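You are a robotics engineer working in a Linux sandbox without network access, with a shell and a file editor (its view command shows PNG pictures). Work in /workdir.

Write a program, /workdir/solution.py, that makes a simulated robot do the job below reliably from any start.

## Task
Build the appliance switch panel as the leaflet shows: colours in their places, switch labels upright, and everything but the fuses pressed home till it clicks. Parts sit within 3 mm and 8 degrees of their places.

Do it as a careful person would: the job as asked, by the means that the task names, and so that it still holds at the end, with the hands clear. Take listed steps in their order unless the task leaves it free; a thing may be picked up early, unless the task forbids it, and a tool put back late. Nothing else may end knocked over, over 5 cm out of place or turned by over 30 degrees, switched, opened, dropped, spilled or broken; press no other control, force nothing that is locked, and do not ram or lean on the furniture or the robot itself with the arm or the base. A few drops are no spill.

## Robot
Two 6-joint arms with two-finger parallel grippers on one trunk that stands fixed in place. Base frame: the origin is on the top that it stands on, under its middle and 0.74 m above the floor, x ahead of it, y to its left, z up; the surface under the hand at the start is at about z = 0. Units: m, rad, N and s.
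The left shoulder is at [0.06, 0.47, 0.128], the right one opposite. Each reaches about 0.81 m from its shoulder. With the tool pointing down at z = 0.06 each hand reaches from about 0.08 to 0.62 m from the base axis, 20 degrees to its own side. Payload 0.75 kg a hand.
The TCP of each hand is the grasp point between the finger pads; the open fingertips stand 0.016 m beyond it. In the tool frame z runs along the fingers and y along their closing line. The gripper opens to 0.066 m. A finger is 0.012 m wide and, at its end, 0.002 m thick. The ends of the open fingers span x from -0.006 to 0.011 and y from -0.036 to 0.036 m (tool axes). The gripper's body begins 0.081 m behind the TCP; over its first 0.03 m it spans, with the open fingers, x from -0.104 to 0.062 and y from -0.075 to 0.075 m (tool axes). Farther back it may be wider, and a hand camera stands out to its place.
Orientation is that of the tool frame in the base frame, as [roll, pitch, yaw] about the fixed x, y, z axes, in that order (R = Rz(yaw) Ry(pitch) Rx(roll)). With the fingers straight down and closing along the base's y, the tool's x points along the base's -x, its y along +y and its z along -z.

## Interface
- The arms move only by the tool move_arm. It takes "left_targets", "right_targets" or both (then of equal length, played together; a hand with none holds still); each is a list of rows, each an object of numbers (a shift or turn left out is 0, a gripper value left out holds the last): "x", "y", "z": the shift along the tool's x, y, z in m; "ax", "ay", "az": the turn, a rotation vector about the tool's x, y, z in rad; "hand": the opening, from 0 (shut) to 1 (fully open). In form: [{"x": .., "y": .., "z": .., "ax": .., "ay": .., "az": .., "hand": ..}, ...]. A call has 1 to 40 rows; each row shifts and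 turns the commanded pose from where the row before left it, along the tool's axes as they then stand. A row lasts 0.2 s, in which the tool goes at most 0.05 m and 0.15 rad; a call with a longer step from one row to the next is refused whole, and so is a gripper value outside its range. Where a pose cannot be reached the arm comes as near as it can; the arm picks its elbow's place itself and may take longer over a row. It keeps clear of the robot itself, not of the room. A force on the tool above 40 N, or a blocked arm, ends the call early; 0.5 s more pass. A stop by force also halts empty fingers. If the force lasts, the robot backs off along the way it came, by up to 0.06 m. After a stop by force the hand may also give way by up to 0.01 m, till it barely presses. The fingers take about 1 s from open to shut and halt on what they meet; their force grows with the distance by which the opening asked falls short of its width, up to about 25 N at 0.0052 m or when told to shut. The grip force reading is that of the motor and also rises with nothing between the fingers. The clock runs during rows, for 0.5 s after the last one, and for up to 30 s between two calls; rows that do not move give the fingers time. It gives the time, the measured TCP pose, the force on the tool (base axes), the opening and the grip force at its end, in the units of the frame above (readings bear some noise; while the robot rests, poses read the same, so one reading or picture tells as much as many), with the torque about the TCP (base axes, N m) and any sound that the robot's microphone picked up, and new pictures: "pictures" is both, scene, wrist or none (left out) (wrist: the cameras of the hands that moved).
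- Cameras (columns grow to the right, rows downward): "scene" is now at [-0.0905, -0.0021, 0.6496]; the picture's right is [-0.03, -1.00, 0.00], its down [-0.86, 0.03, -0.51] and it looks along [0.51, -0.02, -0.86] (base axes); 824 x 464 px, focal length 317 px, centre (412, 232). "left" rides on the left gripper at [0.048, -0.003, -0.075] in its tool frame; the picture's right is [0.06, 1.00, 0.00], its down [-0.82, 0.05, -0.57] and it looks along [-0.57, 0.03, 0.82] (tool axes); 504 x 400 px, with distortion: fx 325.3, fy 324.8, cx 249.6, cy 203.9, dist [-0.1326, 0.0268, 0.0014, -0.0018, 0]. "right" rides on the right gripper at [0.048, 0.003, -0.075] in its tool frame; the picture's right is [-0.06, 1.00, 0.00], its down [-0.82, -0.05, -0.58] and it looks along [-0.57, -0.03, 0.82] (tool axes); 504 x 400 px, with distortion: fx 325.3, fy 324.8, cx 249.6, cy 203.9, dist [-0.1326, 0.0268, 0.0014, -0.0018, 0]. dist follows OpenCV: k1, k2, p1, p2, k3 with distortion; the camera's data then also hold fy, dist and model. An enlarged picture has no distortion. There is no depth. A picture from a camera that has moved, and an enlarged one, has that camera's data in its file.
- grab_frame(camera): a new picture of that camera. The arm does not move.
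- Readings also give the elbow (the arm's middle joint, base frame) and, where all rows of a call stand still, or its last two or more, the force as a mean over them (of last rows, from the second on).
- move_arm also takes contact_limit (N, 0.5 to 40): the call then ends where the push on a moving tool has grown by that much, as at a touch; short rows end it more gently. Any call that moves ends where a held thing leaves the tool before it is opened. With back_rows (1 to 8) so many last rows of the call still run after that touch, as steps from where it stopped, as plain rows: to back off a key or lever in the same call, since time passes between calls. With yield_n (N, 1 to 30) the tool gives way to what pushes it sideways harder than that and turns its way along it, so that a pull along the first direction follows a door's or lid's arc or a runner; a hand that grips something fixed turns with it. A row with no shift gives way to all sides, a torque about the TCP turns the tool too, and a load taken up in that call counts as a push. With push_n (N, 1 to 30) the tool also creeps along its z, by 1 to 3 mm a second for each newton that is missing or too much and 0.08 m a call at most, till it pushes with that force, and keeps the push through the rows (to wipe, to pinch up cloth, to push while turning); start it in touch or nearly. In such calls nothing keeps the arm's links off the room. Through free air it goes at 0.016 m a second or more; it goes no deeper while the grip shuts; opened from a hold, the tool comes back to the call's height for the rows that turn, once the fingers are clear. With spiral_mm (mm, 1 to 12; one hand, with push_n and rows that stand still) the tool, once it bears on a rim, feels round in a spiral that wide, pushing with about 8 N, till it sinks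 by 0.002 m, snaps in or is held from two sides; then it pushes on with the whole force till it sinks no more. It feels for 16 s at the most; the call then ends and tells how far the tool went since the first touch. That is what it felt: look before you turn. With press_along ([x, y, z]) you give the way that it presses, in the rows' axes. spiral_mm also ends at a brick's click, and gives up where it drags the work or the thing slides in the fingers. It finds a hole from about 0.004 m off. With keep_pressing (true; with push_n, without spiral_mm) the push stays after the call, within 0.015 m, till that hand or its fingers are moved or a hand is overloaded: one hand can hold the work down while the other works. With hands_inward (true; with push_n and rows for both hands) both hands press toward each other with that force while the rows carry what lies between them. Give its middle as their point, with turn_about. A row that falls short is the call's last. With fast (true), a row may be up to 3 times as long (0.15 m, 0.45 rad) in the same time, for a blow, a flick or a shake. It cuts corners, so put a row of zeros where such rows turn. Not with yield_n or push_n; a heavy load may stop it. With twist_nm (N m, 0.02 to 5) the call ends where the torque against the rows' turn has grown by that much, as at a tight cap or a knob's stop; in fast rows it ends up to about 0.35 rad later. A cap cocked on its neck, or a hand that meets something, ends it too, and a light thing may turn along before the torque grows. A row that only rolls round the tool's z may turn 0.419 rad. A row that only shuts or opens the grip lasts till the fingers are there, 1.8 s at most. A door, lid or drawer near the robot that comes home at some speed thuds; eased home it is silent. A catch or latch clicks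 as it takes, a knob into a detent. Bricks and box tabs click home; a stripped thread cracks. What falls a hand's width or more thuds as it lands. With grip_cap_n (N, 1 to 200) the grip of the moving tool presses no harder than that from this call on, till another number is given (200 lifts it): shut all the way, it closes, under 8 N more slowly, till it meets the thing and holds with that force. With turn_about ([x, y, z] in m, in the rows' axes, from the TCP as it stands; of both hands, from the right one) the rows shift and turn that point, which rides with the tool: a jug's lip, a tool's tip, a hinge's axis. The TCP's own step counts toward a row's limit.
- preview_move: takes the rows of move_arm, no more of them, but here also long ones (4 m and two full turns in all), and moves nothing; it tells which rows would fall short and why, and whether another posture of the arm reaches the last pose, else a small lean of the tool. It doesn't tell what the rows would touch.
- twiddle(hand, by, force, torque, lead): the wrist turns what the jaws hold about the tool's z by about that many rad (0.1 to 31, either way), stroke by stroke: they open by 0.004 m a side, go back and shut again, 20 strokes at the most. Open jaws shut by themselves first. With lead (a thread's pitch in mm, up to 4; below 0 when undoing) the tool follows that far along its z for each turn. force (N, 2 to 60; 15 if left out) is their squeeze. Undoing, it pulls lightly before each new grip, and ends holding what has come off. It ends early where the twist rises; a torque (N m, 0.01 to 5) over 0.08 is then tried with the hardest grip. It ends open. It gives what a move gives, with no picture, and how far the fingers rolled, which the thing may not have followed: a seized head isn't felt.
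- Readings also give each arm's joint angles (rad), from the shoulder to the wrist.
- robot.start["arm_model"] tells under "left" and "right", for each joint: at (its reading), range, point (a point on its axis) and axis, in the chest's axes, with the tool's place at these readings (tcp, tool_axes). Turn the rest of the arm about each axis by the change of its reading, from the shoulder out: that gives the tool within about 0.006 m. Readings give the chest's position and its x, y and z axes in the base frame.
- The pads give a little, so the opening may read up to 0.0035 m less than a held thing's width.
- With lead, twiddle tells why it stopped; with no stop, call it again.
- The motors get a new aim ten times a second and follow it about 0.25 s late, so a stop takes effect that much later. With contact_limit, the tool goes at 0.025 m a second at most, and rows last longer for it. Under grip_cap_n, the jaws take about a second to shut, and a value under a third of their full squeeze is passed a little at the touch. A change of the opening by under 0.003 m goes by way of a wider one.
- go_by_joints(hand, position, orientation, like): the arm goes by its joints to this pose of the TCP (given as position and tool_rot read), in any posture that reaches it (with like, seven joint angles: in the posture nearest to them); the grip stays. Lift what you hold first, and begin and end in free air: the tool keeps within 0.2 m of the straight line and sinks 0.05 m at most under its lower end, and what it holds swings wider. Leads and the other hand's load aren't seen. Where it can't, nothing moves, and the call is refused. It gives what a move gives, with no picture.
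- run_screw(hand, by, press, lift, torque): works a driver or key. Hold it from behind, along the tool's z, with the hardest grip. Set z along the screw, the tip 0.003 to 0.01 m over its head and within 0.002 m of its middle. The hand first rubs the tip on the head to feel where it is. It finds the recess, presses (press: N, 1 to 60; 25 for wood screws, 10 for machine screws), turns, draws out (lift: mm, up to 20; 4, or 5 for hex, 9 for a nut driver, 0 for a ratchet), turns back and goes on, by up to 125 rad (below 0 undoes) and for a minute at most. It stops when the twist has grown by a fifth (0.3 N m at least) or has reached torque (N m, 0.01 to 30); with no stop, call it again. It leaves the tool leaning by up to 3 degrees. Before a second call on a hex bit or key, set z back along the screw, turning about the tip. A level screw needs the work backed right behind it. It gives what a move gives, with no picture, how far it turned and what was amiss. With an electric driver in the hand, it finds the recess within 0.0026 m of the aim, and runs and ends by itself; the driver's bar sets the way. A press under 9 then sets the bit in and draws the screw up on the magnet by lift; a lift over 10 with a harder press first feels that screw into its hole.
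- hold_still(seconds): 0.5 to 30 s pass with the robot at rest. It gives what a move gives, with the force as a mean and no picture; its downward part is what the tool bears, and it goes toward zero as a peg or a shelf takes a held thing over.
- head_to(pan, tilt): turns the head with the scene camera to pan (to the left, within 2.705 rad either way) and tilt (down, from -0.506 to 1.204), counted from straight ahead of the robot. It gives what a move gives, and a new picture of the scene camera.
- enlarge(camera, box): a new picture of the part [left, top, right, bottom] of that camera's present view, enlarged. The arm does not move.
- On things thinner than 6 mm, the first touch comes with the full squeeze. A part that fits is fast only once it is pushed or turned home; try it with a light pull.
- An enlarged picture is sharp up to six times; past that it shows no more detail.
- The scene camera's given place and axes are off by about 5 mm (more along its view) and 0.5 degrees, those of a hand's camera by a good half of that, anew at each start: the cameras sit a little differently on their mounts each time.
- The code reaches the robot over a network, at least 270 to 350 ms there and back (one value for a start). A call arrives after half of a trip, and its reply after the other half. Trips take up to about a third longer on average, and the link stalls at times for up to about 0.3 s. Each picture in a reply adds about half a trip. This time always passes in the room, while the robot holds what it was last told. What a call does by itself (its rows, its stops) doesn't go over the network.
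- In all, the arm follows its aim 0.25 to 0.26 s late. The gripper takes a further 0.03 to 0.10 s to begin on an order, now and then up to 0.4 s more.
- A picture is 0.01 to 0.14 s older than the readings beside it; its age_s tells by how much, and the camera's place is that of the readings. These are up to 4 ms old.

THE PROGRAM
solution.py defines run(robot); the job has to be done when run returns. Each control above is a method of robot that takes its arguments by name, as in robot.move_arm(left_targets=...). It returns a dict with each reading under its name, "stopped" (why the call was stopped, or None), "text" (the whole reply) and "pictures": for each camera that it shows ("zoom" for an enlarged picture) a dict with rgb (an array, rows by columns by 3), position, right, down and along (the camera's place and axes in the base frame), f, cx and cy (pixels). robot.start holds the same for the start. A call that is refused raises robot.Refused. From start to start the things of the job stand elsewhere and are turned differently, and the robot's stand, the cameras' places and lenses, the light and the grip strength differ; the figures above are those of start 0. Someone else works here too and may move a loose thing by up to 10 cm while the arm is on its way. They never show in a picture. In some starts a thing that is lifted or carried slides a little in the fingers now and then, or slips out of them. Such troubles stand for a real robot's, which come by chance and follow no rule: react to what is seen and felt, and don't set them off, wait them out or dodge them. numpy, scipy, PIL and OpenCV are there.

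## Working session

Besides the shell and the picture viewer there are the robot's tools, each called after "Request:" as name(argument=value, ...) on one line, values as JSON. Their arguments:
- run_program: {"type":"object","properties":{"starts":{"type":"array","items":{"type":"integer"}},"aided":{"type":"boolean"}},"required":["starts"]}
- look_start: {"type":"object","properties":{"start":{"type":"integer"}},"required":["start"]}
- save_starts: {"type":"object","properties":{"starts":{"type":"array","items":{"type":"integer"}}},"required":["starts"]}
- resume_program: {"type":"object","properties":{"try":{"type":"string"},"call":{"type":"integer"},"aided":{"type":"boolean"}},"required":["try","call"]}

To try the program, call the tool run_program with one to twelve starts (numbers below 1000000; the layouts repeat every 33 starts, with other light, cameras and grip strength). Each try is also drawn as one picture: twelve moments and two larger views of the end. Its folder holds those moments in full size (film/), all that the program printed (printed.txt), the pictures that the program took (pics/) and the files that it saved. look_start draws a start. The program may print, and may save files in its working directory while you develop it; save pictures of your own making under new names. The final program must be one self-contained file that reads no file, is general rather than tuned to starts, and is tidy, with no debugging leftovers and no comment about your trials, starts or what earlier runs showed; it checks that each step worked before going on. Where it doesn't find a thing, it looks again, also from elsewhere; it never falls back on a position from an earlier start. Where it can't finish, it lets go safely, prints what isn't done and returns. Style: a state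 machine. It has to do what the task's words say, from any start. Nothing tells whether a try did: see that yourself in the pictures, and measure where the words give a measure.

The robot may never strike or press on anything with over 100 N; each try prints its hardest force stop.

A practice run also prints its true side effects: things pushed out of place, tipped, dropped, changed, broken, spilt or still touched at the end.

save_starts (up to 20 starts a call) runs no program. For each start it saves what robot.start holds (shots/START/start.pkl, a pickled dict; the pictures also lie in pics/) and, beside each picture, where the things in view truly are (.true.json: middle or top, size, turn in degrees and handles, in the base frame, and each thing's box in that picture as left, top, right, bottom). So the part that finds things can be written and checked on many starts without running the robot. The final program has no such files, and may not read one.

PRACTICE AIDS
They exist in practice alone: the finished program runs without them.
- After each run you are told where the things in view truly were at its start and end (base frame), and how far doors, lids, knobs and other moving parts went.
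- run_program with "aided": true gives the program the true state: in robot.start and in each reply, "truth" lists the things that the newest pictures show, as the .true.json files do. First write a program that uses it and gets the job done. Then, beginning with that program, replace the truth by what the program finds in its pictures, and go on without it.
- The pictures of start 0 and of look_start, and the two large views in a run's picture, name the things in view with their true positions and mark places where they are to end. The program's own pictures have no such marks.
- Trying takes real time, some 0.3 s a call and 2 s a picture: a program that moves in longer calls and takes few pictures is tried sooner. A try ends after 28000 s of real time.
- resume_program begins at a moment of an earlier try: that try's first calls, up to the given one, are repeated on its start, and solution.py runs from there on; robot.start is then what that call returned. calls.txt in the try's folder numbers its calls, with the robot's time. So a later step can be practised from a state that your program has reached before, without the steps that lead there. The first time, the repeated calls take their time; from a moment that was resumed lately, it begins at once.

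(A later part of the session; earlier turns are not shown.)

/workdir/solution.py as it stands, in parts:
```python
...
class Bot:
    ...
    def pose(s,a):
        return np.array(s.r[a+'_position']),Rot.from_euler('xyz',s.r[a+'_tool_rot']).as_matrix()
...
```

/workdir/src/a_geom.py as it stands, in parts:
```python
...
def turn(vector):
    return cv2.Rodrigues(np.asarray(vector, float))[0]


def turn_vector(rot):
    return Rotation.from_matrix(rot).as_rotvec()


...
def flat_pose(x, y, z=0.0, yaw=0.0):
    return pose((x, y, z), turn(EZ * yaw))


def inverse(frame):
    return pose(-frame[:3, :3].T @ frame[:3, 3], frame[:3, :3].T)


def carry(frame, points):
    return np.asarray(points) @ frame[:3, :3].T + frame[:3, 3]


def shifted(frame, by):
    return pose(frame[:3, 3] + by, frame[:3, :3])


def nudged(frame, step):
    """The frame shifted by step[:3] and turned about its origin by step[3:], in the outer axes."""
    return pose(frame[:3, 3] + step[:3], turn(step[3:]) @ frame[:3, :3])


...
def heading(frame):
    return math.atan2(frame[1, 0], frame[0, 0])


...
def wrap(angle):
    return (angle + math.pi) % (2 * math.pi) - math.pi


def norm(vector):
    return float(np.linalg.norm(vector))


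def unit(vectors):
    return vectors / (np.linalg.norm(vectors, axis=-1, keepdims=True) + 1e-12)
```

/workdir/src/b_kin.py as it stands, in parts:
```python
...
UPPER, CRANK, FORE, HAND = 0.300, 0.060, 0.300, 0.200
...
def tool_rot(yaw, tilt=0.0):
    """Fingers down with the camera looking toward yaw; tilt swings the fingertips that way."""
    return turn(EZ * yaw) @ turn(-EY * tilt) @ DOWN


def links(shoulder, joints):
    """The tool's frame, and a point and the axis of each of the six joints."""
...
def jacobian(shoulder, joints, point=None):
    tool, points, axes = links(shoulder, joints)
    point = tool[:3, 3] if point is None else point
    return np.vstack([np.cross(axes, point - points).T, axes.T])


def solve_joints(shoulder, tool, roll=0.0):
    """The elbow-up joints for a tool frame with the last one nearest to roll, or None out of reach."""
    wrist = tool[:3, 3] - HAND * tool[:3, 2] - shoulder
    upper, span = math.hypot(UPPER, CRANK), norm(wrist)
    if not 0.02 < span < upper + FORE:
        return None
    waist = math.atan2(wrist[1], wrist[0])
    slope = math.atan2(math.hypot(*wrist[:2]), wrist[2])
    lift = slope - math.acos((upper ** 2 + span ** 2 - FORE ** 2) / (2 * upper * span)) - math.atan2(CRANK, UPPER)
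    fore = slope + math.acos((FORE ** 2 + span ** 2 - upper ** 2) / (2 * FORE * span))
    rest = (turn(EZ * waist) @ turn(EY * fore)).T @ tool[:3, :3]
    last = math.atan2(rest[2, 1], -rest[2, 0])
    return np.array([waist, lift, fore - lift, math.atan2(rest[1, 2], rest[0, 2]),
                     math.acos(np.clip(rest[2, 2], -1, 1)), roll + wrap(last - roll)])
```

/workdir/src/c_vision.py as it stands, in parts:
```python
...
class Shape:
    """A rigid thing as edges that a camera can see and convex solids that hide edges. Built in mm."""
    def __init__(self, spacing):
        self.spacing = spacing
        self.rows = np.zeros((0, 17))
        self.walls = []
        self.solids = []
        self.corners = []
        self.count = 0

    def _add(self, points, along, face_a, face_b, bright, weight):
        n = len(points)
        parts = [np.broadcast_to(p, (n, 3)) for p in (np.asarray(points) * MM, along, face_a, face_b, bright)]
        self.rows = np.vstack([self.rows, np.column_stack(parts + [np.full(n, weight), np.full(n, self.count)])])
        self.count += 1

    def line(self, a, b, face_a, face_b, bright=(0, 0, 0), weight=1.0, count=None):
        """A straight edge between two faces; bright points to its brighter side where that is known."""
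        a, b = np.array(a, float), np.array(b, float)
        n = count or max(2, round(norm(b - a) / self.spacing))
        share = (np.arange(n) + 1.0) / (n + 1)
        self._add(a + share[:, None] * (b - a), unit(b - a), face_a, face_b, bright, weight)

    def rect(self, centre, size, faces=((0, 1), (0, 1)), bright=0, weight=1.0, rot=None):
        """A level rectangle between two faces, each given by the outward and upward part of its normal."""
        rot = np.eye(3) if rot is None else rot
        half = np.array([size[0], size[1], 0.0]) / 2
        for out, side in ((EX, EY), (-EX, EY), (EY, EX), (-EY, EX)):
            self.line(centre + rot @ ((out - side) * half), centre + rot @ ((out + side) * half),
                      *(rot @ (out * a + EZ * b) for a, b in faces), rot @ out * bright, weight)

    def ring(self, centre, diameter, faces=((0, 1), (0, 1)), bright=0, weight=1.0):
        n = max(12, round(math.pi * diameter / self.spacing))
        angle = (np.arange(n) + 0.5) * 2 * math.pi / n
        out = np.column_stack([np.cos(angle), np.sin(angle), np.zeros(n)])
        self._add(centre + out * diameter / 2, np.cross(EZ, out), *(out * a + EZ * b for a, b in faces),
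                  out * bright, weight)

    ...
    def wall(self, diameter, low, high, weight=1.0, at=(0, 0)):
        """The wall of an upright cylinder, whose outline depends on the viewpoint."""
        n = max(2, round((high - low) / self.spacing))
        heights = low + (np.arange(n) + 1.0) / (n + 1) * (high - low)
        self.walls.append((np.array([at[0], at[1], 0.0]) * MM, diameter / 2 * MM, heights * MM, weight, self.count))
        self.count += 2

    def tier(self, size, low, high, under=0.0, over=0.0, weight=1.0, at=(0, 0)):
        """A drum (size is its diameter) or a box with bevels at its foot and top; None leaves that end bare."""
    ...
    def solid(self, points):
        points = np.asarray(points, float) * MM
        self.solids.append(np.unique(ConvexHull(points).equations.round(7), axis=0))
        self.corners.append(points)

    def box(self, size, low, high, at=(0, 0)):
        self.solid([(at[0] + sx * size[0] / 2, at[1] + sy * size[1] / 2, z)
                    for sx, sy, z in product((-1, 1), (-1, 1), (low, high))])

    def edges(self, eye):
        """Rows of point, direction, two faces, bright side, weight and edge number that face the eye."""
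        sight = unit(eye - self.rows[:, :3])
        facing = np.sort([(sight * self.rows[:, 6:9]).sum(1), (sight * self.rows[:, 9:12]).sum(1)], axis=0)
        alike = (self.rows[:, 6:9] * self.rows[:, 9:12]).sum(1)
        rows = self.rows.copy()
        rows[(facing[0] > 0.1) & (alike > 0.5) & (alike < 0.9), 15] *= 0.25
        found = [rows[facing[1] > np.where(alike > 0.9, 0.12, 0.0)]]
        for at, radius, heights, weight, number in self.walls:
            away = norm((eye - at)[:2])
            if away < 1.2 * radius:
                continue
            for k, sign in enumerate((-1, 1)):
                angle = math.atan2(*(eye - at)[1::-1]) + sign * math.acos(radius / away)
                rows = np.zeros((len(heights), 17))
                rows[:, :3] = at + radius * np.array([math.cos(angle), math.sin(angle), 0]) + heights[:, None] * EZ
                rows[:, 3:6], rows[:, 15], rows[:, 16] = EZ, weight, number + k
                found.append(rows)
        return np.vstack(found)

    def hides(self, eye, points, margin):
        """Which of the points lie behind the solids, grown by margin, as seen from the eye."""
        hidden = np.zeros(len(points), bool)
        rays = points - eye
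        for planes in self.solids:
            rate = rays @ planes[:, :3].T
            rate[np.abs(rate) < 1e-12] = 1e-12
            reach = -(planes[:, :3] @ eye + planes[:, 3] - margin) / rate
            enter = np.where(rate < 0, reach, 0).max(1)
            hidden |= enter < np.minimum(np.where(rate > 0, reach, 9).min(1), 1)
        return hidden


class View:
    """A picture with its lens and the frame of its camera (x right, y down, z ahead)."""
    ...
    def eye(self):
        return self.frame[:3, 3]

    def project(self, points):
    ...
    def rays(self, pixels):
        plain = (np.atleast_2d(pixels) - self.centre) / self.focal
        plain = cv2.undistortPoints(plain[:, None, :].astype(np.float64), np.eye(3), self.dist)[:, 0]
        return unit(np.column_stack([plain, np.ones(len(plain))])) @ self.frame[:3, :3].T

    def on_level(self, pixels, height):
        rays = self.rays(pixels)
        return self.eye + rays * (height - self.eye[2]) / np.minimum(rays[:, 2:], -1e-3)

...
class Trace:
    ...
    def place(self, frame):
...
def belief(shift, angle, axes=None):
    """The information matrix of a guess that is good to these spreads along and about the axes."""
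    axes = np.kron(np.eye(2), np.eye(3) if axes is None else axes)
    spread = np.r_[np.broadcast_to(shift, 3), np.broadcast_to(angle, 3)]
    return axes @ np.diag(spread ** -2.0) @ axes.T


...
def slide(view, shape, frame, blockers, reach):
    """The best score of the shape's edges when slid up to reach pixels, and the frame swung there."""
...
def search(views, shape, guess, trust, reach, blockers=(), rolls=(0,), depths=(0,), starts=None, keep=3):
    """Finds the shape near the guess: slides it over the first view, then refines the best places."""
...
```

```bash
cd /workdir
python3 - <<'E'
import re
s=open('/workdir/src/c_vision.py').read()
s=s.replace('''    def edges(self, eye):''','''    def join(self, other, frame):
        """Takes in another upright shape at this frame."""
        rows = other.rows.copy()
        rows[:, :15] = (rows[:, :15].reshape(-1, 3) @ frame[:3, :3].T).reshape(-1, 15)
        rows[:, :3] += frame[:3, 3]
        self.rows = np.vstack([self.rows, rows])
        self.walls += [(carry(frame, at), *rest) for at, *rest in other.walls]
        self.solids += [planes @ inverse(frame) for planes in other.solids]
        self.corners += [carry(frame, points) for points in other.corners]
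        return self

    def edges(self, eye):''')
s=s.replace("np.zeros((0, 17))","np.zeros((0, 16))").replace("        self.count = 0\n","").replace("[np.full(n, weight), np.full(n, self.count)])])\n        self.count += 1","[np.full(n, weight)])])")
s=s.replace("heights * MM, weight, self.count))\n        self.count += 2","heights * MM, weight))")
s=s.replace("for at, radius, heights, weight, number in self.walls","for at, radius, heights, weight in self.walls").replace("for k, sign in enumerate((-1, 1)):","for sign in (-1, 1):")
s=s.replace("rows = np.zeros((len(heights), 17))","rows = np.zeros((len(heights), 16))").replace("rows[:, 3:6], rows[:, 15], rows[:, 16] = EZ, weight, number + k","rows[:, 3:6], rows[:, 15] = EZ, weight")
s=s.replace("bright side, weight and edge number that","bright side and weight that")
s=s.replace('''        rays = points - eye
        for planes in self.solids:
            rate = rays @ planes[:, :3].T
''','''        rays = points - eye
        ways = unit(rays)
        for planes, corners in zip(self.solids, self.corners):
            middle = corners.mean(0)
            radius = np.linalg.norm(corners - middle, axis=1).max() + 2 * abs(margin)
            near = ~hidden & ((ways @ (middle - eye)) ** 2 > norm(middle - eye) ** 2 - radius ** 2)
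            rate = rays[near] @ planes[:, :3].T
''').replace("hidden |= enter <","hidden[near] = enter <")
open('/workdir/src/c_vision.py','w').write(s)
E
cat > src/d_parts.py <<'E'
# ---------------------------------------------------------------- the kit, in mm

SLOTS = (45, 15, -15, -45)
ROW = 37
DECK = 49.5
RIM = ((0, 1), (1, 0))
D = dict(hx=142, hy=176, hz=41, bx=180, by=220, cw=36, cl=120, labx=9.2, laby=27.2, pinh=11, pinb=8, pins=5.4, pinc=1.5,
 yx=46, yy=150, yz=8, yhole=18.2, yrx=32.6, yry=20.6, big=8.7, small=6.2, strx=3.6, stry=22, stro=21.1,
 cx=52, cy=156, cz=13, cz0=0, chole=22.6, crx=32.9, cry=23.1,
 bstem=17.7, bc0=1.0, bz1=22, bfl=26, bz2=24, bc1=.4, bcol=21, bz3=36, bc2=.7, bneck=16, bz4=41.4, bc3=.7, bbore=10.8, bc4=.7,
 sx=31.8, sy=19.8, sc0=1.0, sz1=22, sfx=38, sfy=25, sz2=24, sc1=.4, sbx=32, sby=22, sz3=35.5, sc2=.7, rx=26, ry=16.6, rz=38.3, rt=5.7, barx=4, bary=15, baro=9.5,
 fd=10, fl=38, f1=7.5, f2=30.5, fbody=9.8, fc=1, cd=22, ch=20, cc=1, cc0=.5)


def housing_shape(D=D):
    shape = Shape(3.0)
    shape.rect((0, 0, 0), (D['hx'], D['hy']), RIM)
    shape.box((D['hx'], D['hy']), -D['hz'], 0)
    shape.rect((0, 0, -D['hz']), (D['bx'], D['by']), RIM, weight=0.5)
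    for x in (-ROW, ROW):
        shape.rect((x, 0, 0), (D['cw'], D['cl']), bright=1)
    for y in SLOTS:
        shape.rect((0, y, 0), (D['labx'], D['laby']), bright=-1, weight=2)
    shape.spacing = 1.5
    for x, y, width in ((ROW, 68, D['pinb']), (ROW, -68, D['pins']), (9 - ROW, 68, D['pins']), (9 - ROW, -68, D['pinb'])):
        shape.tier(width, 0, D['pinh'], None, D['pinc'], weight=0.3, at=(x, y))
    return shape


def yoke_shape(fused, D=D):
    shape, top = Shape(2.0), D['yz']
    shape.tier((D['yx'], D['yy']), 0, top)
    for y in SLOTS:
        if fused:
            shape.ring((0, y, top), D['yhole'])
        else:
            shape.rect((0, y, top), (D['yrx'], D['yry']))
        shape.rect((-D['stro'], y, top), (D['strx'], D['stry']))
    for y in (68, -68):
        shape.ring((0 if fused else 9, y, top), D['big'] if (y > 0) == fused else D['small'])
    return shape


def cover_shape(fused, D=D):
    shape, top = Shape(2.0), D['cz']
    shape.tier((D['cx'], D['cy']), D['cz0'], top)
    for y in SLOTS:
        if fused:
            shape.ring((0, y, top), D['chole'], bright=1)
        else:
            shape.rect((0, y, top), (D['crx'], D['cry']), bright=1)
    return shape


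def barrel_shape(spacing=1.0, D=D):
    shape = Shape(spacing)
    shape.tier(D['bstem'], 0, D['bz1'], D['bc0'], None)
    shape.tier(D['bfl'], D['bz1'], D['bz2'], D['bc1'], D['bc1'])
    shape.tier(D['bcol'], D['bz2'], D['bz3'], None, D['bc2'])
    shape.tier(D['bneck'], D['bz3'], D['bz4'], None, D['bc3'])
    shape.ring((0, 0, D['bz4'] - D['bc4']), D['bbore'], ((-0.7, 0.7), (-0.7, 0.7)), bright=1)
    shape.ring((0, 0, D['bz4']), D['bbore'] + 2 * D['bc4'], ((0, 1), (-0.7, 0.7)))
    return shape


def switch_shape(spacing=1.0, D=D):
    shape = Shape(spacing)
    shape.tier((D['sx'], D['sy']), 0, D['sz1'], D['sc0'], None)
    shape.tier((D['sfx'], D['sfy']), D['sz1'], D['sz2'], D['sc1'], D['sc1'])
    shape.tier((D['sbx'], D['sby']), D['sz2'], D['sz3'], None, D['sc2'])
    rocker = pose((0, 0, D['rz']), turn(-EY * D['rt'] * DEG))
    shape.rect(rocker[:3, 3], (D['rx'], D['ry']), RIM, rot=rocker[:3, :3])
    shape.rect(carry(rocker, EX * D['baro']), (D['barx'], D['bary']), bright=-1, weight=2, rot=rocker[:3, :3])
    shape.solid(carry(rocker, list(product((-D['rx'] / 2, D['rx'] / 2), (-D['ry'] / 2, D['ry'] / 2), (0, -6)))))
    return shape


def fuse_shape(spacing=0.8, D=D):
    shape = Shape(spacing)
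    shape.tier(D['fd'], 0, D['f1'], D['fc'], None, weight=0.5)
    shape.tier(D['fbody'], D['f1'], D['f2'], None, None)
    shape.tier(D['fd'], D['f2'], D['fl'], None, D['fc'])
    for z in (D['f1'], D['f2']):
        shape.ring((0, 0, z), D['fd'], ((1, 0), (1, 0)))
    return shape


def cap_shape(spacing=1.0, D=D):
    shape = Shape(spacing)
    shape.tier(D['cd'], 0, D['ch'], D['cc0'], D['cc'])
    return shape


def finger_shape(opening):
    """The outline of the fingertips in the tool's frame; opening in m."""
    shape = Shape(0.8)
    for sign in (1, -1):
        front, back, outer, flank, heel = (np.array([x, sign * (opening / MM / 2 + y), z]) for x, y, z in (
            (8.67, -0.13, 16), (-1.22, -0.2, 16), (8.67, 1.5, 16), (13.09, 12.05, -7), (-12.83, 3.03, -16.2)))
        shape.line(front, back, EX, EX, bright=EZ, count=12)
        shape.line(front, outer, EX, EX, bright=EZ, count=3)
        shape.line(outer, flank, EX, EX, bright=EZ, count=24)
        shape.line(back, heel, EX, EX, bright=-EX, count=24)
    return shape


def jaw_shape(opening):
    """What the fingers and their carriages hide, in the tool's frame; opening in m."""
    shape, half = Shape(1.0), opening / MM / 2
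    for sign in (1, -1):
        shape.solid([(x, sign * (half + y), z) for xs, ys, z in (((8.7, -1.2), (-0.1, 1.5), 16), ((23.3, -28.6), (7.4, 36.4), -60))
                     for x in xs for y in ys])
        shape.box((44, 80), -70, -37, at=(-1, sign * (half + 45)))
    return shape


E
cat > src/e_robot.py <<'E'
# ---------------------------------------------------------------- the robot

SIDES = ("left", "right")
OPEN = 0.066
TIP = np.array([3.7, 0.0, 16.0]) * MM
STIFFNESS = np.array([100.0, 250.0, 145.0, 30.0, 37.0, 10.0])


def camera_frame(picture):
    u, _, vt = np.linalg.svd(np.column_stack([picture["right"], picture["down"], picture["along"]]))
    return pose(picture["position"], u @ vt)


def weight_torques(shoulder, joints):
    """Roughly what the arm's own weight asks of each joint."""
    tool, points, axes = links(shoulder, joints)
    torques = np.zeros(6)
    for mass, at, count in ((0.8, points[1:3].mean(0), 2), (0.6, points[2:4].mean(0), 3), (0.2, points[4], 3),
                            (0.9, points[4] + 0.08 * tool[:3, 2], 6)):
        torques[:count] += (np.cross(at - points, -9.81 * mass * EZ) * axes).sum(1)[:count]
    return torques


def tool_heading(frame):
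    """The yaw of tool_rot that closes the fingers along the same line."""
    return math.atan2(-frame[0, 1], frame[1, 1])


class Link:
    """The robot's controls with the newest readings, and a count of the clicks heard."""

    def __init__(self, robot):
        self.robot, self.reading, self.clicks = robot, robot.start, 0

    def call(self, control, **arguments):
        reply = getattr(self.robot, control)(**arguments)
        if "left_position" in reply:
            self.reading = reply
        self.clicks += reply["text"].lower().count("click")
        return reply


class Calibration:
    """A Kalman filter for what the readings leave out: joint offsets and flex, camera mounts, the housing's place."""

    ARMS = {"left": 0, "right": 18}
    HOUSING, SCENE = slice(36, 42), slice(42, 48)

    def __init__(self):
        arm = np.r_[np.full(6, 0.03), np.array([0.1, 1, 6, 6, 6, 0.1]) * MM, np.full(3, 5 * MM), np.full(3, 0.4 * DEG)]
        housing = (0.3, 0.3, 0.7 * MM, 0.02 * DEG, 0.02 * DEG, 3 * DEG)
        self.state = np.zeros(48)
        self.spread = np.diag(np.r_[arm, arm, housing, np.full(3, 6 * MM), np.full(3, 0.5 * DEG)] ** 2)
        self.state[38] = DECK * MM

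    def bend(self, arm, joints, state=None):
        """How far the joints truly stand from these readings."""
        own = (self.state if state is None else state)[self.ARMS[arm.side]:]
        return own[:6] + own[6:12] * weight_torques(arm.shoulder, joints)

    def tool(self, arm, joints, state=None):
        return links(arm.shoulder, joints + self.bend(arm, joints, state))[0]

    def mount(self, arm, state=None):
        return nudged(arm.mount, (self.state if state is None else state)[self.ARMS[arm.side]:][12:18])

    def housing(self, state=None):
        return nudged(np.eye(4), (self.state if state is None else state)[self.HOUSING])

    def scene(self, given, state=None):
        return given @ nudged(np.eye(4), (self.state if state is None else state)[self.SCENE])

    def expect(self, predict, floor):
        """The frame that predict makes of the state, its slopes by the state, and its information matrix."""
        frame = predict(self.state)
        slopes = np.column_stack([gap(frame, predict(self.state + step)) for step in np.eye(48) * 1e-5]) / 1e-5
        return frame, slopes, np.linalg.inv(slopes @ self.spread @ slopes.T + floor)

    def learn(self, frame, slopes, fit, floor):
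        """Takes in a fit of the frame that was expected; returns how surprising it was."""
        noise = np.linalg.inv(fit.told + belief(0.1, 1.0)) + floor
        miss = gap(frame, fit.frame)
        weight = np.linalg.inv(slopes @ self.spread @ slopes.T + noise)
        surprise = float(miss @ weight @ miss)
        weight = np.linalg.inv(slopes @ self.spread @ slopes.T + noise * max(1.0, surprise / 15))
        gain = self.spread @ slopes.T @ weight
        self.state = self.state + gain @ miss
        self.spread = self.spread - gain @ slopes @ self.spread
        return surprise


class Friction:
    """Learns how far each joint trails its aim: an offset, and a dead band to either side of it."""

    def __init__(self):
        self.offset = np.zeros(6)
        self.band = np.array([3.5, 17.0, 9.0, 3.5, 3.5, 4.5]) * MM
        self.spread = np.array([np.diag([4 * MM, 0.3 * band]) ** 2 for band in self.band])

    def lag(self, load, way):
        sag = np.array([0, -12 + 3.5 * load[1], 6, 0, 0, 0]) * MM
        return sag + self.offset - way * self.band

    def learn(self, miss, way, travel):
        for j in range(6):
            self.spread[j] += np.diag([0.7 * MM + min(0.03 * travel, 4 * MM), 0.03 * self.band[j]]) ** 2
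            if way[j]:
                slopes = np.array([1.0, -way[j]])
                gain = self.spread[j] @ slopes / (slopes @ self.spread[j] @ slopes + (1.2 * MM) ** 2)
                self.offset[j] += gain[0] * miss[j]
                self.band[j] = max(self.band[j] + gain[1] * miss[j], 1 * MM)
                self.spread[j] -= np.outer(gain, slopes @ self.spread[j])


class Arm:
    """One arm, moved by true tool frames: it allows for the calibration and for the joints' friction."""

    def __init__(self, link, calibration, side):
        self.link, self.calibration, self.side = link, calibration, side
        self.shoulder = np.array(link.reading["arm_model"][side]["point"][1]) + link.reading["chest position"]
        self.mount = inverse(self.read_frame()) @ camera_frame(link.reading["pictures"][side])
        self.friction = Friction()
        start = self.read_frame()
        self.aim = pose(start[:3, 3] + 5 * MM * EZ, tool_rot(tool_heading(start)))
        self.short = False

    def read(self, name):
        return self.link.reading[self.side + "_" + name]

    def read_frame(self):
        return pose(self.read("position"), Rotation.from_euler("xyz", self.read("tool_rot")).as_matrix())

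    def joints(self):
        roll = self.read("joint angles")[6] * (-1 if self.side == "left" else 1)
        return solve_joints(self.shoulder, self.read_frame(), roll, stretch=True)

    def tool(self):
        return self.calibration.tool(self, self.joints())

    def opening(self):
        return self.read("grip_width")

    def readings_for(self, tool, roll=0.0):
        joints = solve_joints(self.shoulder, tool, roll, stretch=True)
        return joints - self.calibration.bend(self, joints - self.calibration.bend(self, joints))

    def glide(self, start, end, pace, around=False):
        """Frames that ease from start to end: straight, or round the shoulder with the wrist's roll kept in range."""
        ends = [start, end]
        offsets = [frame[:3, 3] - self.shoulder for frame in ends]
        polar = np.array([(math.atan2(y, x), math.hypot(x, y), z) for x, y, z in offsets])
        yaws = [bearing + wrap(tool_heading(frame) - bearing) for frame, bearing in zip(ends, polar[:, 0])]
        if not around:
            yaws[1] = yaws[0] + wrap(yaws[1] - yaws[0])
        rests = [turn(-EZ * yaw) @ frame[:3, :3] for frame, yaw in zip(ends, yaws)]
        swing = turn_vector(rests[1] @ rests[0].T)
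        length = norm(offsets[1] - offsets[0]) * (1.3 if around else 1.0)
        count = math.ceil(1.7 * max(length / pace, (abs(yaws[1] - yaws[0]) + norm(swing)) / 0.14)) + 1
        frames = []
        for share in np.arange(1, count + 1) / count:
            share -= 0.7 * math.sin(2 * math.pi * share) / (2 * math.pi)
            bearing, radius, height = polar[0] + share * (polar[1] - polar[0])
            offset = np.array([radius * math.cos(bearing), radius * math.sin(bearing), height]) if around else (
                offsets[0] + share * (offsets[1] - offsets[0]))
            rot = turn(EZ * (yaws[0] + share * (yaws[1] - yaws[0]))) @ turn(swing * share) @ rests[0]
            frames.append(pose(self.shoulder + offset, rot))
        return frames

    def go(self, tool, pace=0.03, **options):
        return self.follow(self.glide(self.tool(), tool, pace), **options)

    def follow(self, frames, push=None, **options):
        """Moves through true tool frames; push is a force at the fingertips to build up on the way."""
        before = joints = anchor = self.joints()
        lag = joints - solve_joints(self.shoulder, self.aim, joints[5], stretch=True)
        path = []
        for frame in frames:
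            joints = self.readings_for(frame, joints[5])
            path.append(joints)
        way, aims = np.zeros(6), []
        for k, joints in enumerate(path):
            ahead = path[min(k + 2, len(path) - 1)] - anchor
            moving = np.abs(ahead) > 1 * MM
            way, anchor = np.where(moving, np.sign(ahead), way), np.where(moving, joints, anchor)
            aim = joints - np.where(way, self.friction.lag(weight_torques(self.shoulder, joints), way), lag)
            if push is not None:
                slopes = jacobian(self.shoulder, joints, carry(links(self.shoulder, joints)[0], TIP))
                aim = aim + slopes[:3].T @ push / STIFFNESS * (k + 1) / len(path)
            aims.append(links(self.shoulder, aim)[0])
        reply = self.send(aims, **options)
        if push is None and not self.short:
            self.friction.learn(self.joints() - path[-1], way, norm(path[-1] - before))
        return reply

    def send(self, aims, hand=None, still=0, picture=False, **options):
        """Plays these aims as rows, one after the other."""
        rows = []
        for aim in aims:
            step = gap(self.aim, aim)
            count = math.ceil(max(norm(step[:3]) / 0.049, norm(step[3:]) / 0.148, 1e-9))
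            for _ in range(count):
                local = np.kron(np.eye(2), self.aim[:3, :3].T) @ step / count
                rows.append(dict(zip(("x", "y", "z", "ax", "ay", "az"), map(float, local))))
                self.aim = nudged(self.aim, step / count)
        if hand is not None:
            rows = rows or [{}]
            rows[0]["hand"] = float(np.clip(hand / OPEN, 0, 1))
        rows += [{}] * still
        while rows:
            batch, rows = rows[:40], rows[40:]
            pictures = "wrist" if picture and not rows else "none"
            reply = self.link.call("move_arm", **{self.side + "_targets": batch}, pictures=pictures, **options)
            self.short = bool(reply["stopped"]) or any("out of reach" in key for key in reply)
            if self.short:
                self.aim = self.read_frame()
                break
        return reply

    def view(self, picture):
        return View(picture, self.tool() @ self.calibration.mount(self))

    def jaws(self):
        """The fingers as something that hides edges."""
        return jaw_shape(self.opening()), self.tool(), 0.8 * MM


E
python3 - <<'E'
s=open('/workdir/src/b_kin.py').read()
s=s.replace('''def solve_joints(shoulder, tool, roll=0.0):
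    """The elbow-up joints for a tool frame with the last one nearest to roll, or None out of reach."""''','''def solve_joints(shoulder, tool, roll=0.0, stretch=False):
    """The elbow-up joints for a tool frame, the last one nearest to roll. Out of reach: None, or stretched to it."""''')
s=s.replace('''    if not 0.02 < span < upper + FORE:
        return None
''','''    if not stretch and not 0.02 < span < upper + FORE:
        return None
    span = min(max(span, 0.02), upper + FORE - 1e-6)
''')
open('/workdir/src/b_kin.py','w').write(s)
E
cat > dev/hooks.py <<'E'
# ---- dev hooks
import pickle, time, os, json, traceback
np.set_printoptions(linewidth=200,suppress=True,precision=2)
U=np.array([1e3,1e3,1e3,1/DEG,1/DEG,1/DEG])
class _Dev: n=0; log=[]; fits=[]; depth=0; out=None; k=0; views={}
def say(*a):
    if _Dev.out is None: _Dev.out=open('log.txt','w',buffering=1)
    print(f'[{_Dev.n}]',*a,file=_Dev.out)
_call=Link.call
def _hcall(self,control,**kw):
    r=_call(self,control,**kw); _Dev.n+=1
    d={k:v for k,v in r.items() if k!='pictures'}; d['pics']={c:{k:v for k,v in p.items() if k!='rgb'} for c,p in (r.get('pictures') or {}).items()}
    for c,p in (r.get('pictures') or {}).items():
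        p['name']=f'{_Dev.n:04d}_{c}'; cv2.imwrite('p'+p['name']+'.png',np.ascontiguousarray(p['rgb'])[:,:,::-1])
    d['call']=control; d['kw']=kw; d['n']=_Dev.n; _Dev.log.append(d)
    known=('time','left_','right_','chest','head','left joints allow','right joints allow','truth','scene','left:','right:','zoom')
    extra=[l for l in r['text'].split('\n') if l.strip() and not l.startswith(known)]
    if extra or r.get('stopped'): say('   !!',control,r.get('stopped') or '',' | '.join(extra)[:400])
    return r
Link.call=_hcall
_vinit=View.__init__
def _hview(self,picture,frame):
    _vinit(self,picture,frame); self.name=picture.get('name','start'); self.meta={k:v for k,v in picture.items() if k!='rgb'}
View.__init__=_hview
def _wrapfit(fn,name):
    def w(views,shape,*a,**k):
        _Dev.depth+=1
        try: f=fn(views,shape,*a,**k)
        finally: _Dev.depth-=1
        if _Dev.depth==0: _Dev.fits.append(dict(n=_Dev.n,fn=name,views=[(v.name,v.meta,v.frame) for v in views],shape=shape,a=a,k=k,frame=f.frame,share=f.share,count=f.count))
        return f
    return w
refine=_wrapfit(refine,'refine'); search=_wrapfit(search,'search')
def dump():
    pickle.dump(_Dev.log,open('log.pkl','wb'))
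    def flat(o):
        if isinstance(o,Shape): return ('SHAPE',o.__dict__)
        if isinstance(o,(list,tuple)): return type(o)(flat(x) for x in o)
        if isinstance(o,dict): return {k:flat(v) for k,v in o.items()}
        return o
    pickle.dump(flat(_Dev.fits),open('fits.pkl','wb'))
def guarded(fn):
    def run(robot):
        try: fn(robot)
        except Exception: say(traceback.format_exc()); print(traceback.format_exc()[-600:])
        finally: dump()
    return run
E
cat > dev/build.py <<'E'
import sys,glob
parts=[open(f).read().rstrip('\n')+'\n\n\n' for f in sorted(glob.glob('/workdir/src/*.py'))]
if len(sys.argv)>1: parts+=[open('/workdir/dev/hooks.py').read()]+[open(f).read() for f in sys.argv[1:]]+['\nrun=guarded(run)\n']
src=''.join(parts).rstrip('\n')+'\n'; compile(src,'solution.py','exec'); open('/workdir/solution.py','w').write(src); print(len(src.split('\n')),'lines')
E
```

```text
(no output)
```

```bash
cd /workdir && cat > src/f_station.py <<'E'
# ---------------------------------------------------------------- looking and moving about

CLEAR = 0.15
ARM_NOISE = np.linalg.inv(belief(0.6 * MM, 0.15 * DEG))
LENS_NOISE = np.linalg.inv(belief(0.2 * MM, 0.15 * DEG))
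JOINT_LOW = np.array([-2.9, -1.6, 0.56, -1.3, 0.25, -2.9])
JOINT_HIGH = np.array([2.9, 1.15, 2.8, 1.3, 2.05, 2.9])


def reaches(arm, tool):
    joints = solve_joints(arm.shoulder, tool)
    return joints is not None and bool(((joints > JOINT_LOW) & (joints < JOINT_HIGH)).all())


def viewpoint(arm, target, yaw, tilt, distance, angle=25 * DEG):
    """The tool frame that shows the target from that far, at this angle off the fingers' direction."""
    rot = tool_rot(yaw, tilt)
    return pose(target - rot @ (arm.mount[:3, 3] + distance * np.array([-math.sin(angle), 0, math.cos(angle)])), rot)


def raised(arm, tool, height):
    """The tool frame lifted to this height, and drawn toward the shoulder where the arm is too short for that."""
    out = shifted(tool, EZ * max(height - tool[2, 3], 0))
    inward = unit((arm.shoulder - tool[:3, 3]) * (1, 1, 0))
    while norm(out[:3, 3] - HAND * out[:3, 2] - arm.shoulder) > 0.597:
        out = shifted(out, 3 * MM * inward)
    return out


def pixel_reach(view, frame, trust):
    """How far in the picture a frame this well known may lie from where it is expected."""
    spread = np.linalg.inv(trust)[:3, :3]
    side = view.frame[:3, :2]
    return 3 * math.sqrt(np.trace(side.T @ spread @ side) / 2) * view.focal[0] / norm(frame[:3, 3] - view.eye)


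class Station:
    """Both arms, the cameras and the panel as far as it is built."""

    def __init__(self, robot):
        self.link = Link(robot)
        self.calibration = Calibration()
        self.arms = {side: Arm(self.link, self.calibration, side) for side in SIDES}
        self.panel = housing_shape()

    def housing(self):
        return self.calibration.housing()

    def travel(self, arm, goal, pace=0.04, **options):
        """Up, across and down to the goal."""
        start = arm.tool()
        stops = [start, raised(arm, start, CLEAR), raised(arm, goal, CLEAR), goal]
        frames = []
        for k in range(3):
            if k == 1 or norm(gap(stops[k], stops[k + 1])) > 1 * MM:
                frames += arm.glide(stops[k], stops[k + 1], pace, around=k == 1)
        return arm.follow(frames, **options)

    def park(self, arm):
        yaw = math.copysign(35 * DEG, arm.shoulder[1])
        spot = arm.shoulder + np.array([0.27 * math.cos(yaw), 0.27 * math.sin(yaw), 0.09])
        self.travel(arm, pose(spot, tool_rot(yaw)), pace=0.05)

    def look(self, arm, goal, travel=True, **options):
        move = (lambda *a, **k: self.travel(arm, *a, **k)) if travel else arm.go
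        return arm.view(move(goal, picture=True, still=1, **options)["pictures"][arm.side])

    def see_fingers(self, arm, view):
        """Learns from the fingertips in a view how the camera sits on the hand."""
        cal = self.calibration
        frame, slopes, trust = cal.expect(lambda state: view.frame @ inverse(cal.mount(arm, state)), LENS_NOISE)
        reach, shape = pixel_reach(view, frame, trust), finger_shape(arm.opening())
        wide = reach > 12
        fit = search([view], shape, frame, trust, max(reach, 6), depths=np.arange(-14, 15, 2) * MM if wide else (0,))
        if fit.share > 0.6:
            cal.learn(frame, slopes, fit, LENS_NOISE)
        return fit

    def see_panel(self, arm, view, blockers=()):
        """Finds the panel in a hand's view, learns from it and puts the view's frame right."""
        cal, joints = self.calibration, arm.joints()
        frame, slopes, trust = cal.expect(lambda state: view.frame @ inverse(
            cal.tool(arm, joints, state) @ cal.mount(arm, state)) @ cal.housing(state), ARM_NOISE)
        reach, blockers = pixel_reach(view, frame, trust), [arm.jaws(), *blockers]
        wide = reach > 16
        fit = search([view], self.panel, frame, trust / 4, max(reach, 8), blockers, keep=3 if wide else 1,
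                     rolls=np.arange(-4, 5, 2) * DEG if wide else (0,), depths=(-12 * MM, 0, 12 * MM) if wide else (0,))
        if fit.share > 0.55:
            fit.surprise = cal.learn(frame, slopes, fit, ARM_NOISE)
        return fit

    def scene_view(self, picture):
        view = View(picture, self.calibration.scene(camera_frame(picture)))
        view.given = camera_frame(picture)
        return view

    def find_housing(self):
        cal = self.calibration
        view = self.scene_view(self.link.call("head_to", pan=0.0, tilt=1.0)["pictures"]["scene"])
        starts = [flat_pose(x, y, DECK * MM, yaw * DEG) for x in (0.2, 0.28, 0.36, 0.44) for y in np.arange(-0.24, 0.25, 0.08)
                  for yaw in (-5, 0, 5)]
        tried = sorted((slide(view, self.panel, start, (), 24) for start in starts), key=lambda t: -t[0])
        fits = []
        for _, frame in tried[:5]:
            x, y, z = view.on_level(view.project(frame[:3, 3]), DECK * MM)[0]
            fits.append(search([view], self.panel, flat_pose(x, y, z), belief((0.02, 0.02, 0.006), (0.01, 0.01, 0.1)), 8,
                               rolls=np.arange(-6, 7, 3) * DEG, keep=1))
        best = max(fits, key=lambda fit: fit.share)
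        cal.state[36:38] = best.frame[:2, 3]
        u, v = view.project(best.frame[:3, 3])[0]
        half = view.size / 7
        view = self.scene_view(self.link.call("enlarge", camera="scene", box=[u - half[0], v - half[1], u + half[0], v + half[1]])["pictures"]["zoom"])
        frame, slopes, trust = cal.expect(lambda state: view.frame @ inverse(cal.scene(view.given, state)) @ cal.housing(state), LENS_NOISE)
        fit = search([view], self.panel, best.frame, trust, 16)
        cal.learn(frame, slopes, fit, LENS_NOISE)
        return best, fit

    def calibrate(self, arm):
        sign = -math.copysign(1, arm.shoulder[1])
        bare = pose(arm.shoulder + (0.27, 0, 0.02), tool_rot(0, -10 * DEG))
        for opening in (0.055, 0.036, 0.016):
            fit = self.see_fingers(arm, self.look(arm, bare, hand=opening))
            say('fingers', arm.side, round(fit.share, 2), self.calibration.state[self.calibration.ARMS[arm.side]:][12:18] * U)
        for yaw, tilt, distance in ((60, 10, 0.24), (90, 25, 0.19), (135, 10, 0.2), (90, -5, 0.2), (20, 5, 0.2), (-20, -5, 0.2), (60, 30, 0.2), (90, 10, 0.17)):
            goal = raised(arm, viewpoint(arm, self.housing()[:3, 3], sign * yaw * DEG, tilt * DEG, distance), 0.11)
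            fit = self.see_panel(arm, self.look(arm, goal, hand=OPEN))
            say('panel', arm.side, round(fit.share, 2), getattr(fit, 'surprise', None), 'err', gap(self.housing(), fit.frame) * U, 'H', self.calibration.state[36:42] * U)


E
cat > dev/x1.py <<'E'
def grip_frame(yaw,tilt,hold,floor):
    R=tool_rot(yaw,tilt); d=(hold-floor-5*abs(math.sin(tilt)))/math.cos(tilt)
    return pose(EZ*hold*MM-R@(TIP-EZ*d*MM),R)
def see_part(st,arm,view,shape,guess,wide):
    trust=belief((.02,.02,.003),(.7*DEG,.7*DEG,10*DEG)) if wide else belief((.003,.003,.002),(.5*DEG,.5*DEG,2*DEG))
    return search([view],shape,guess,trust,40 if wide else 12,[arm.jaws()],rolls=(-4*DEG,0,4*DEG) if wide else (0,))
def upright(F,z=None): return flat_pose(F[0,3],F[1,3],F[2,3] if z is None else z,heading(F))
def pick(st,arm,shape,F,G,width,top,rnd=False):
    z0=F[2,3]
    for k,up in enumerate((top+.03,top+.003)):
        v=st.look(arm,shifted(F@G,EZ*up),travel=k==0,hand=min(OPEN,width+.016))
        f=see_part(st,arm,v,shape,F,k==0); say('part',round(f.share,2),gap(F,f.frame)*U,'tool err',gap(shifted(F@G,EZ*up),arm.tool())*U)
        F=flat_pose(*f.frame[:3,3],heading(F)) if rnd else upright(f.frame)
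    for k in range(3):
        arm.go(F@G,pace=.01); e=gap(F@G,arm.tool()); say('at grasp',e*U,arm.read('contact_force'))
        if norm(e[:3])<.8*MM: break
    v=arm.view(arm.send([],hand=0,still=1,picture=True)['pictures'][arm.side]); say('grip',arm.opening(),arm.read('grip_force'))
    held=inverse(arm.tool())@F
    v=st.look(arm,shifted(arm.tool(),EZ*.03),travel=False,pace=.015)
    return see_held(arm,v,shape,held,True)
def see_held(arm,v,shape,held,wide=False):
    T=arm.tool(); trust=belief((.002,.001,.002),(1*DEG,3*DEG,1*DEG),T[:3,:3])
    f=search([v],shape,T@held,trust,12 if wide else 6,[arm.jaws()],keep=1); h=inverse(T)@f.frame
    say('held',round(f.share,2),f.count,'moved',gap(held,h)*U); return h
def measure(st,arm,v,shape,held,slot):
    held=see_held(arm,v,shape,held); T=arm.tool()
    f=st.see_panel(arm,v,[(shape,T@held,1*MM)]); rel=gap(np.eye(4),inverse(f.frame@slot)@T@held)
    say('  panel',round(f.share,2),f.count,round(getattr(f,'surprise',-1),1),'REL',rel*U,'F',arm.read('contact_force'))
    return held,f.frame,rel
def place(st,arm,shape,held,slot,depth,rnd=False):
    H=st.housing()
    def want(up): 
        P=shifted(H@slot,EZ*up)
        return P@inverse(held)
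    v=st.look(arm,want(depth+.025),pace=.03); held,H,rel=measure(st,arm,v,shape,held,slot)
    for up in(.010,.005,.003,.002):
        g=want(depth+up); v=st.look(arm,g,travel=False,pace=.01); say('hover',up,'tool err',gap(g,arm.tool())*U); held,H,rel=measure(st,arm,v,shape,held,slot)
    for up in np.linspace(depth,0,4)[1:]:
        g=want(up); v=st.look(arm,g,travel=False,pace=.004); say('down',round(up,4),'tool err',gap(g,arm.tool())*U); _,_,rel=measure(st,arm,v,shape,held,slot)
    c=st.link.clicks; T=want(0)
    for F in(4,8,12,16,20,25,30):
        r=arm.follow([T],push=-EZ*F,picture=True,still=2); say('push',F,'tool err',gap(T,arm.tool())*U,'mean',r.get(arm.side+'_mean force'))
        v=arm.view(r['pictures'][arm.side]); measure(st,arm,v,shape,held,slot)
        if st.link.clicks>c or arm.short: break
    arm.follow([T],push=-EZ*2,still=2); w=arm.opening()
    arm.send([],hand=w+.010,still=1); st.look(arm,shifted(T,EZ*.04),travel=False,pace=.015)
    return st.link.clicks>c
def truth(robot,name):
    t=[t for t in robot.start['truth'] if t['name']==name][0]; return flat_pose(*t['centre'][:2],t['foot_top_z'][0],(t['yaw']+90)*DEG)
def setup(robot,sides=SIDES):
    st=Station(robot); L,R=st.arms['left'],st.arms['right']
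    st.park(L); st.park(R); a,b=st.find_housing(); say('housing',a.share,b.share,st.calibration.state[36:48]*np.r_[U,U])
    for s in sides: st.calibrate(st.arms[s]); st.park(st.arms[s])
    c=st.calibration.state
    for i in(0,18): say('cal',c[i:i+6]/DEG,c[i+6:i+12]*1e3,c[i+12:i+18]*U)
    return st,L,R
def closeups(st,arm,shape,F,yaws,h):
    for yaw,tilt,d in yaws:
        g=viewpoint(arm,F[:3,3]+EZ*h,yaw*DEG,tilt*DEG,d); v=st.look(arm,g,hand=OPEN)
        u,w=v.project(F[:3,3]+EZ*h)[0]; hw=v.size/5.5
        z=arm.view(st.link.call('enlarge',camera=arm.side,box=[u-hw[0],w-hw[1],u+hw[0],w+hw[1]])['pictures']['zoom'])
        z.frame=v.frame@inverse(camera_frame(v.meta))@camera_frame(z.meta)
        f=search([z],shape,F,belief((.01,.01,.003),(.7*DEG,.7*DEG,3*DEG)),70,[arm.jaws()],depths=(-.005,0,.005)); say('closeup',round(f.share,2),gap(F,f.frame)*U)
def run(robot):
    st,L,R=setup(robot)
    V=[(0,-10,.135),(0,20,.135),(0,35,.14)]
    closeups(st,R,fuse_shape(),truth(robot,'black fuse'),[(20,t,d) for _,t,d in V],.019)
    closeups(st,R,cap_shape(),flat_pose(.21,-.103),[(-20,t,d) for _,t,d in V[:1]]+[(60,t,d) for _,t,d in V[1:]],.01)
    st.park(R)
    closeups(st,L,barrel_shape(),truth(robot,'orange fuse barrel'),[(-30,t,d+.01) for _,t,d in V],.02)
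    closeups(st,L,switch_shape(),truth(robot,'green washer switch'),[(23,t,d+.01) for _,t,d in V]+[(-67,t,d+.01) for _,t,d in V],.02)
    for name,fused in(('switch yoke',False),('fuse yoke',True)):
        sh=yoke_shape(fused); G=grip_frame(-90*DEG,10*DEG,4.5,1.5)
        held=pick(st,L,sh,truth(robot,name),G,.046,.008)
        slot=flat_pose(ROW*MM*(1 if fused else -1),0)
        say(name,'clicked',place(st,L,sh,held,slot,.011)); st.panel.join(sh,slot)
    for name,sh,slot,G,w,rnd in(('green washer switch',switch_shape(),flat_pose(-.037,-.015,-.014),grip_frame(90*DEG,-5*DEG,31,25.5),.032,False),
                                ('orange fuse barrel',barrel_shape(),flat_pose(.037,.045,-.014),grip_frame(-90*DEG,10*DEG,31,25.5),.021,True)):
        F=truth(robot,name)
        if rnd: F=flat_pose(*F[:3,3],60*DEG)
        held=pick(st,L,sh,F,G,w,.016,rnd)
        say(name,'clicked',place(st,L,sh,held,slot,.022)); st.panel.join(sh,slot)
    st.park(L)
E
python3 dev/build.py dev/x1.py && python3 - <<'E'
exec(open('/workdir/solution.py').read())
import pickle
class R:
    start=pickle.load(open('/workdir/shots/0/start.pkl','rb'))
st=Station(R); L=st.arms['left']; print(L.shoulder,L.mount,L.joints(),st.arms['right'].joints())
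for a in st.arms.values():
  sign=-math.copysign(1,a.shoulder[1])
  for yaw, tilt, distance in ((60, 10, 0.24), (90, 25, 0.19), (135, 10, 0.2), (90, -5, 0.2), (20, 5, 0.2), (-20, -5, 0.2), (60, 30, 0.2), (90, 10, 0.17)):
    g=raised(a,viewpoint(a,np.array([.335,0,.05]),sign*yaw*DEG,tilt*DEG,distance),.11); print(g[:3,3]*1e3,reaches(a,g),solve_joints(a.shoulder,g))
E
```

```text
1051 lines
[0.06 0.47 0.13] [[ 0.06 -0.82 -0.57  0.05]
 [ 1.    0.05  0.03 -0.  ]
 [-0.   -0.57  0.82 -0.08]
 [ 0.    0.    0.    1.  ]] [-0.89  0.24  1.24  0.    1.68 -0.9 ] [0.89 0.23 1.24 0.   1.68 0.89]
[298.27  69.38 180.78] True [-1.03  0.25  1.41 -0.    1.31  0.01]
[337.88  71.32 123.88] True [-0.85  0.26  1.64 -0.36  0.94  0.89]
[376.29  37.21 148.02] True [-0.88  0.66  0.85 -0.17  1.61  1.47]
[337.88  28.25 159.04] True [-1.03  0.7   0.74  0.05  1.78  0.55]
[292.05  18.7  152.48] True [-1.12  0.49  1.12  0.06  1.47 -0.78]
[307.47  -6.95 159.04] True [-1.06  0.72  0.7  -0.09  1.73 -1.42]
[294.65  75.64 123.12] True [-1.03  0.09  1.91 -0.01  0.62  0.03]
[337.88  38.3  123.44] True [-0.96  0.47  1.27 -0.1   1.27  0.63]
[299.14 -69.15 180.07] True [ 1.03  0.25  1.41  0.    1.31 -0.02]
[338.52 -70.53 123.35] True [ 0.85  0.27  1.64  0.35  0.94 -0.89]
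[376.29 -36.31 147.3 ] True [ 0.88  0.67  0.84  0.17  1.61 -1.47]
[338.52 -27.82 158.19] True [ 1.03  0.7   0.73 -0.05  1.78 -0.55]
[292.8  -19.11 151.71] True [ 1.12  0.49  1.12 -0.06  1.47  0.77]
[307.65   6.21 158.19] True [1.06 0.72 0.71 0.09 1.73 1.42]
[295.63 -75.24 122.66] True [ 1.03  0.09  1.91  0.02  0.62 -0.03]
[338.52 -37.67 122.73] True [ 0.96  0.47  1.26  0.1   1.27 -0.64]
```

Request:
run_program(starts=[0], aided=true)

```text
start 0: the program ran to its end; ended at 468 s after 156 calls; force stops 4, the hardest at 50 N; side effects: none; picture: runs/007_start0/film.png
truly, at the start (base frame, m): brown fuse middle [0.559, -0.363, 0.019], turned 42.0 degrees; black fuse middle [0.279, -0.433, 0.019], turned -34.0 degrees; brown fuse middle [0.329, -0.119, 0.019], turned 108.0 degrees; red fuse middle [0.541, -0.427, 0.019], turned 38.0 degrees; fuse yoke middle [0.365, 0.235, 0.018], turned -90.0 degrees; fuse cover middle [0.312, -0.306, 0.007], turned 102.0 degrees; switch yoke middle [0.285, 0.235, 0.018], turned -90.0 degrees; switch cover middle [0.549, -0.241, 0.007], turned 76.0 degrees; orange oven switch middle [0.239, 0.101, 0.02], turned 0.0 degrees; orange fuse barrel middle [0.302, 0.408, 0.021], turned -27.0 degrees; fuse cap middle [0.21, -0.103, 0.01], turned 5.0 degrees; blue fridge switch middle [0.576, 0.217, 0.02], turned 7.0 degrees; blue fuse barrel middle [0.658, 0.31, 0.021], turned -176.0 degrees; fuse cap middle [0.211, -0.407, 0.01], turned -100.0 degrees; green washer switch middle [0.369, 0.443, 0.02], turned -157.0 degrees; green fuse barrel middle [0.082, 0.123, 0.021], turned -157.0 degrees
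truly, at the end (base frame, m): brown fuse middle [0.559, -0.363, 0.019], turned 42.0 degrees; black fuse middle [0.279, -0.433, 0.019], turned -34.0 degrees; brown fuse middle [0.329, -0.119, 0.019], turned 108.0 degrees; red fuse middle [0.541, -0.427, 0.019], turned 38.0 degrees; fuse yoke middle [0.377, 0.0, 0.056], turned -90.0 degrees; fuse cover middle [0.312, -0.306, 0.007], turned 102.0 degrees; switch yoke middle [0.303, 0.0, 0.056], turned -90.0 degrees; switch cover middle [0.549, -0.241, 0.007], turned 76.0 degrees; orange oven switch middle [0.239, 0.101, 0.02], turned 0.0 degrees; orange fuse barrel middle [0.377, 0.045, 0.059], turned -74.0 degrees; fuse cap middle [0.21, -0.103, 0.01], turned 5.0 degrees; blue fridge switch middle [0.576, 0.217, 0.02], turned 7.0 degrees; blue fuse barrel middle [0.658, 0.31, 0.021], turned -176.0 degrees; fuse cap middle [0.211, -0.407, 0.01], turned -100.0 degrees; green washer switch middle [0.303, -0.015, 0.058], turned -90.0 degrees; green fuse barrel middle [0.082, 0.123, 0.021], turned -157.0 degrees
```

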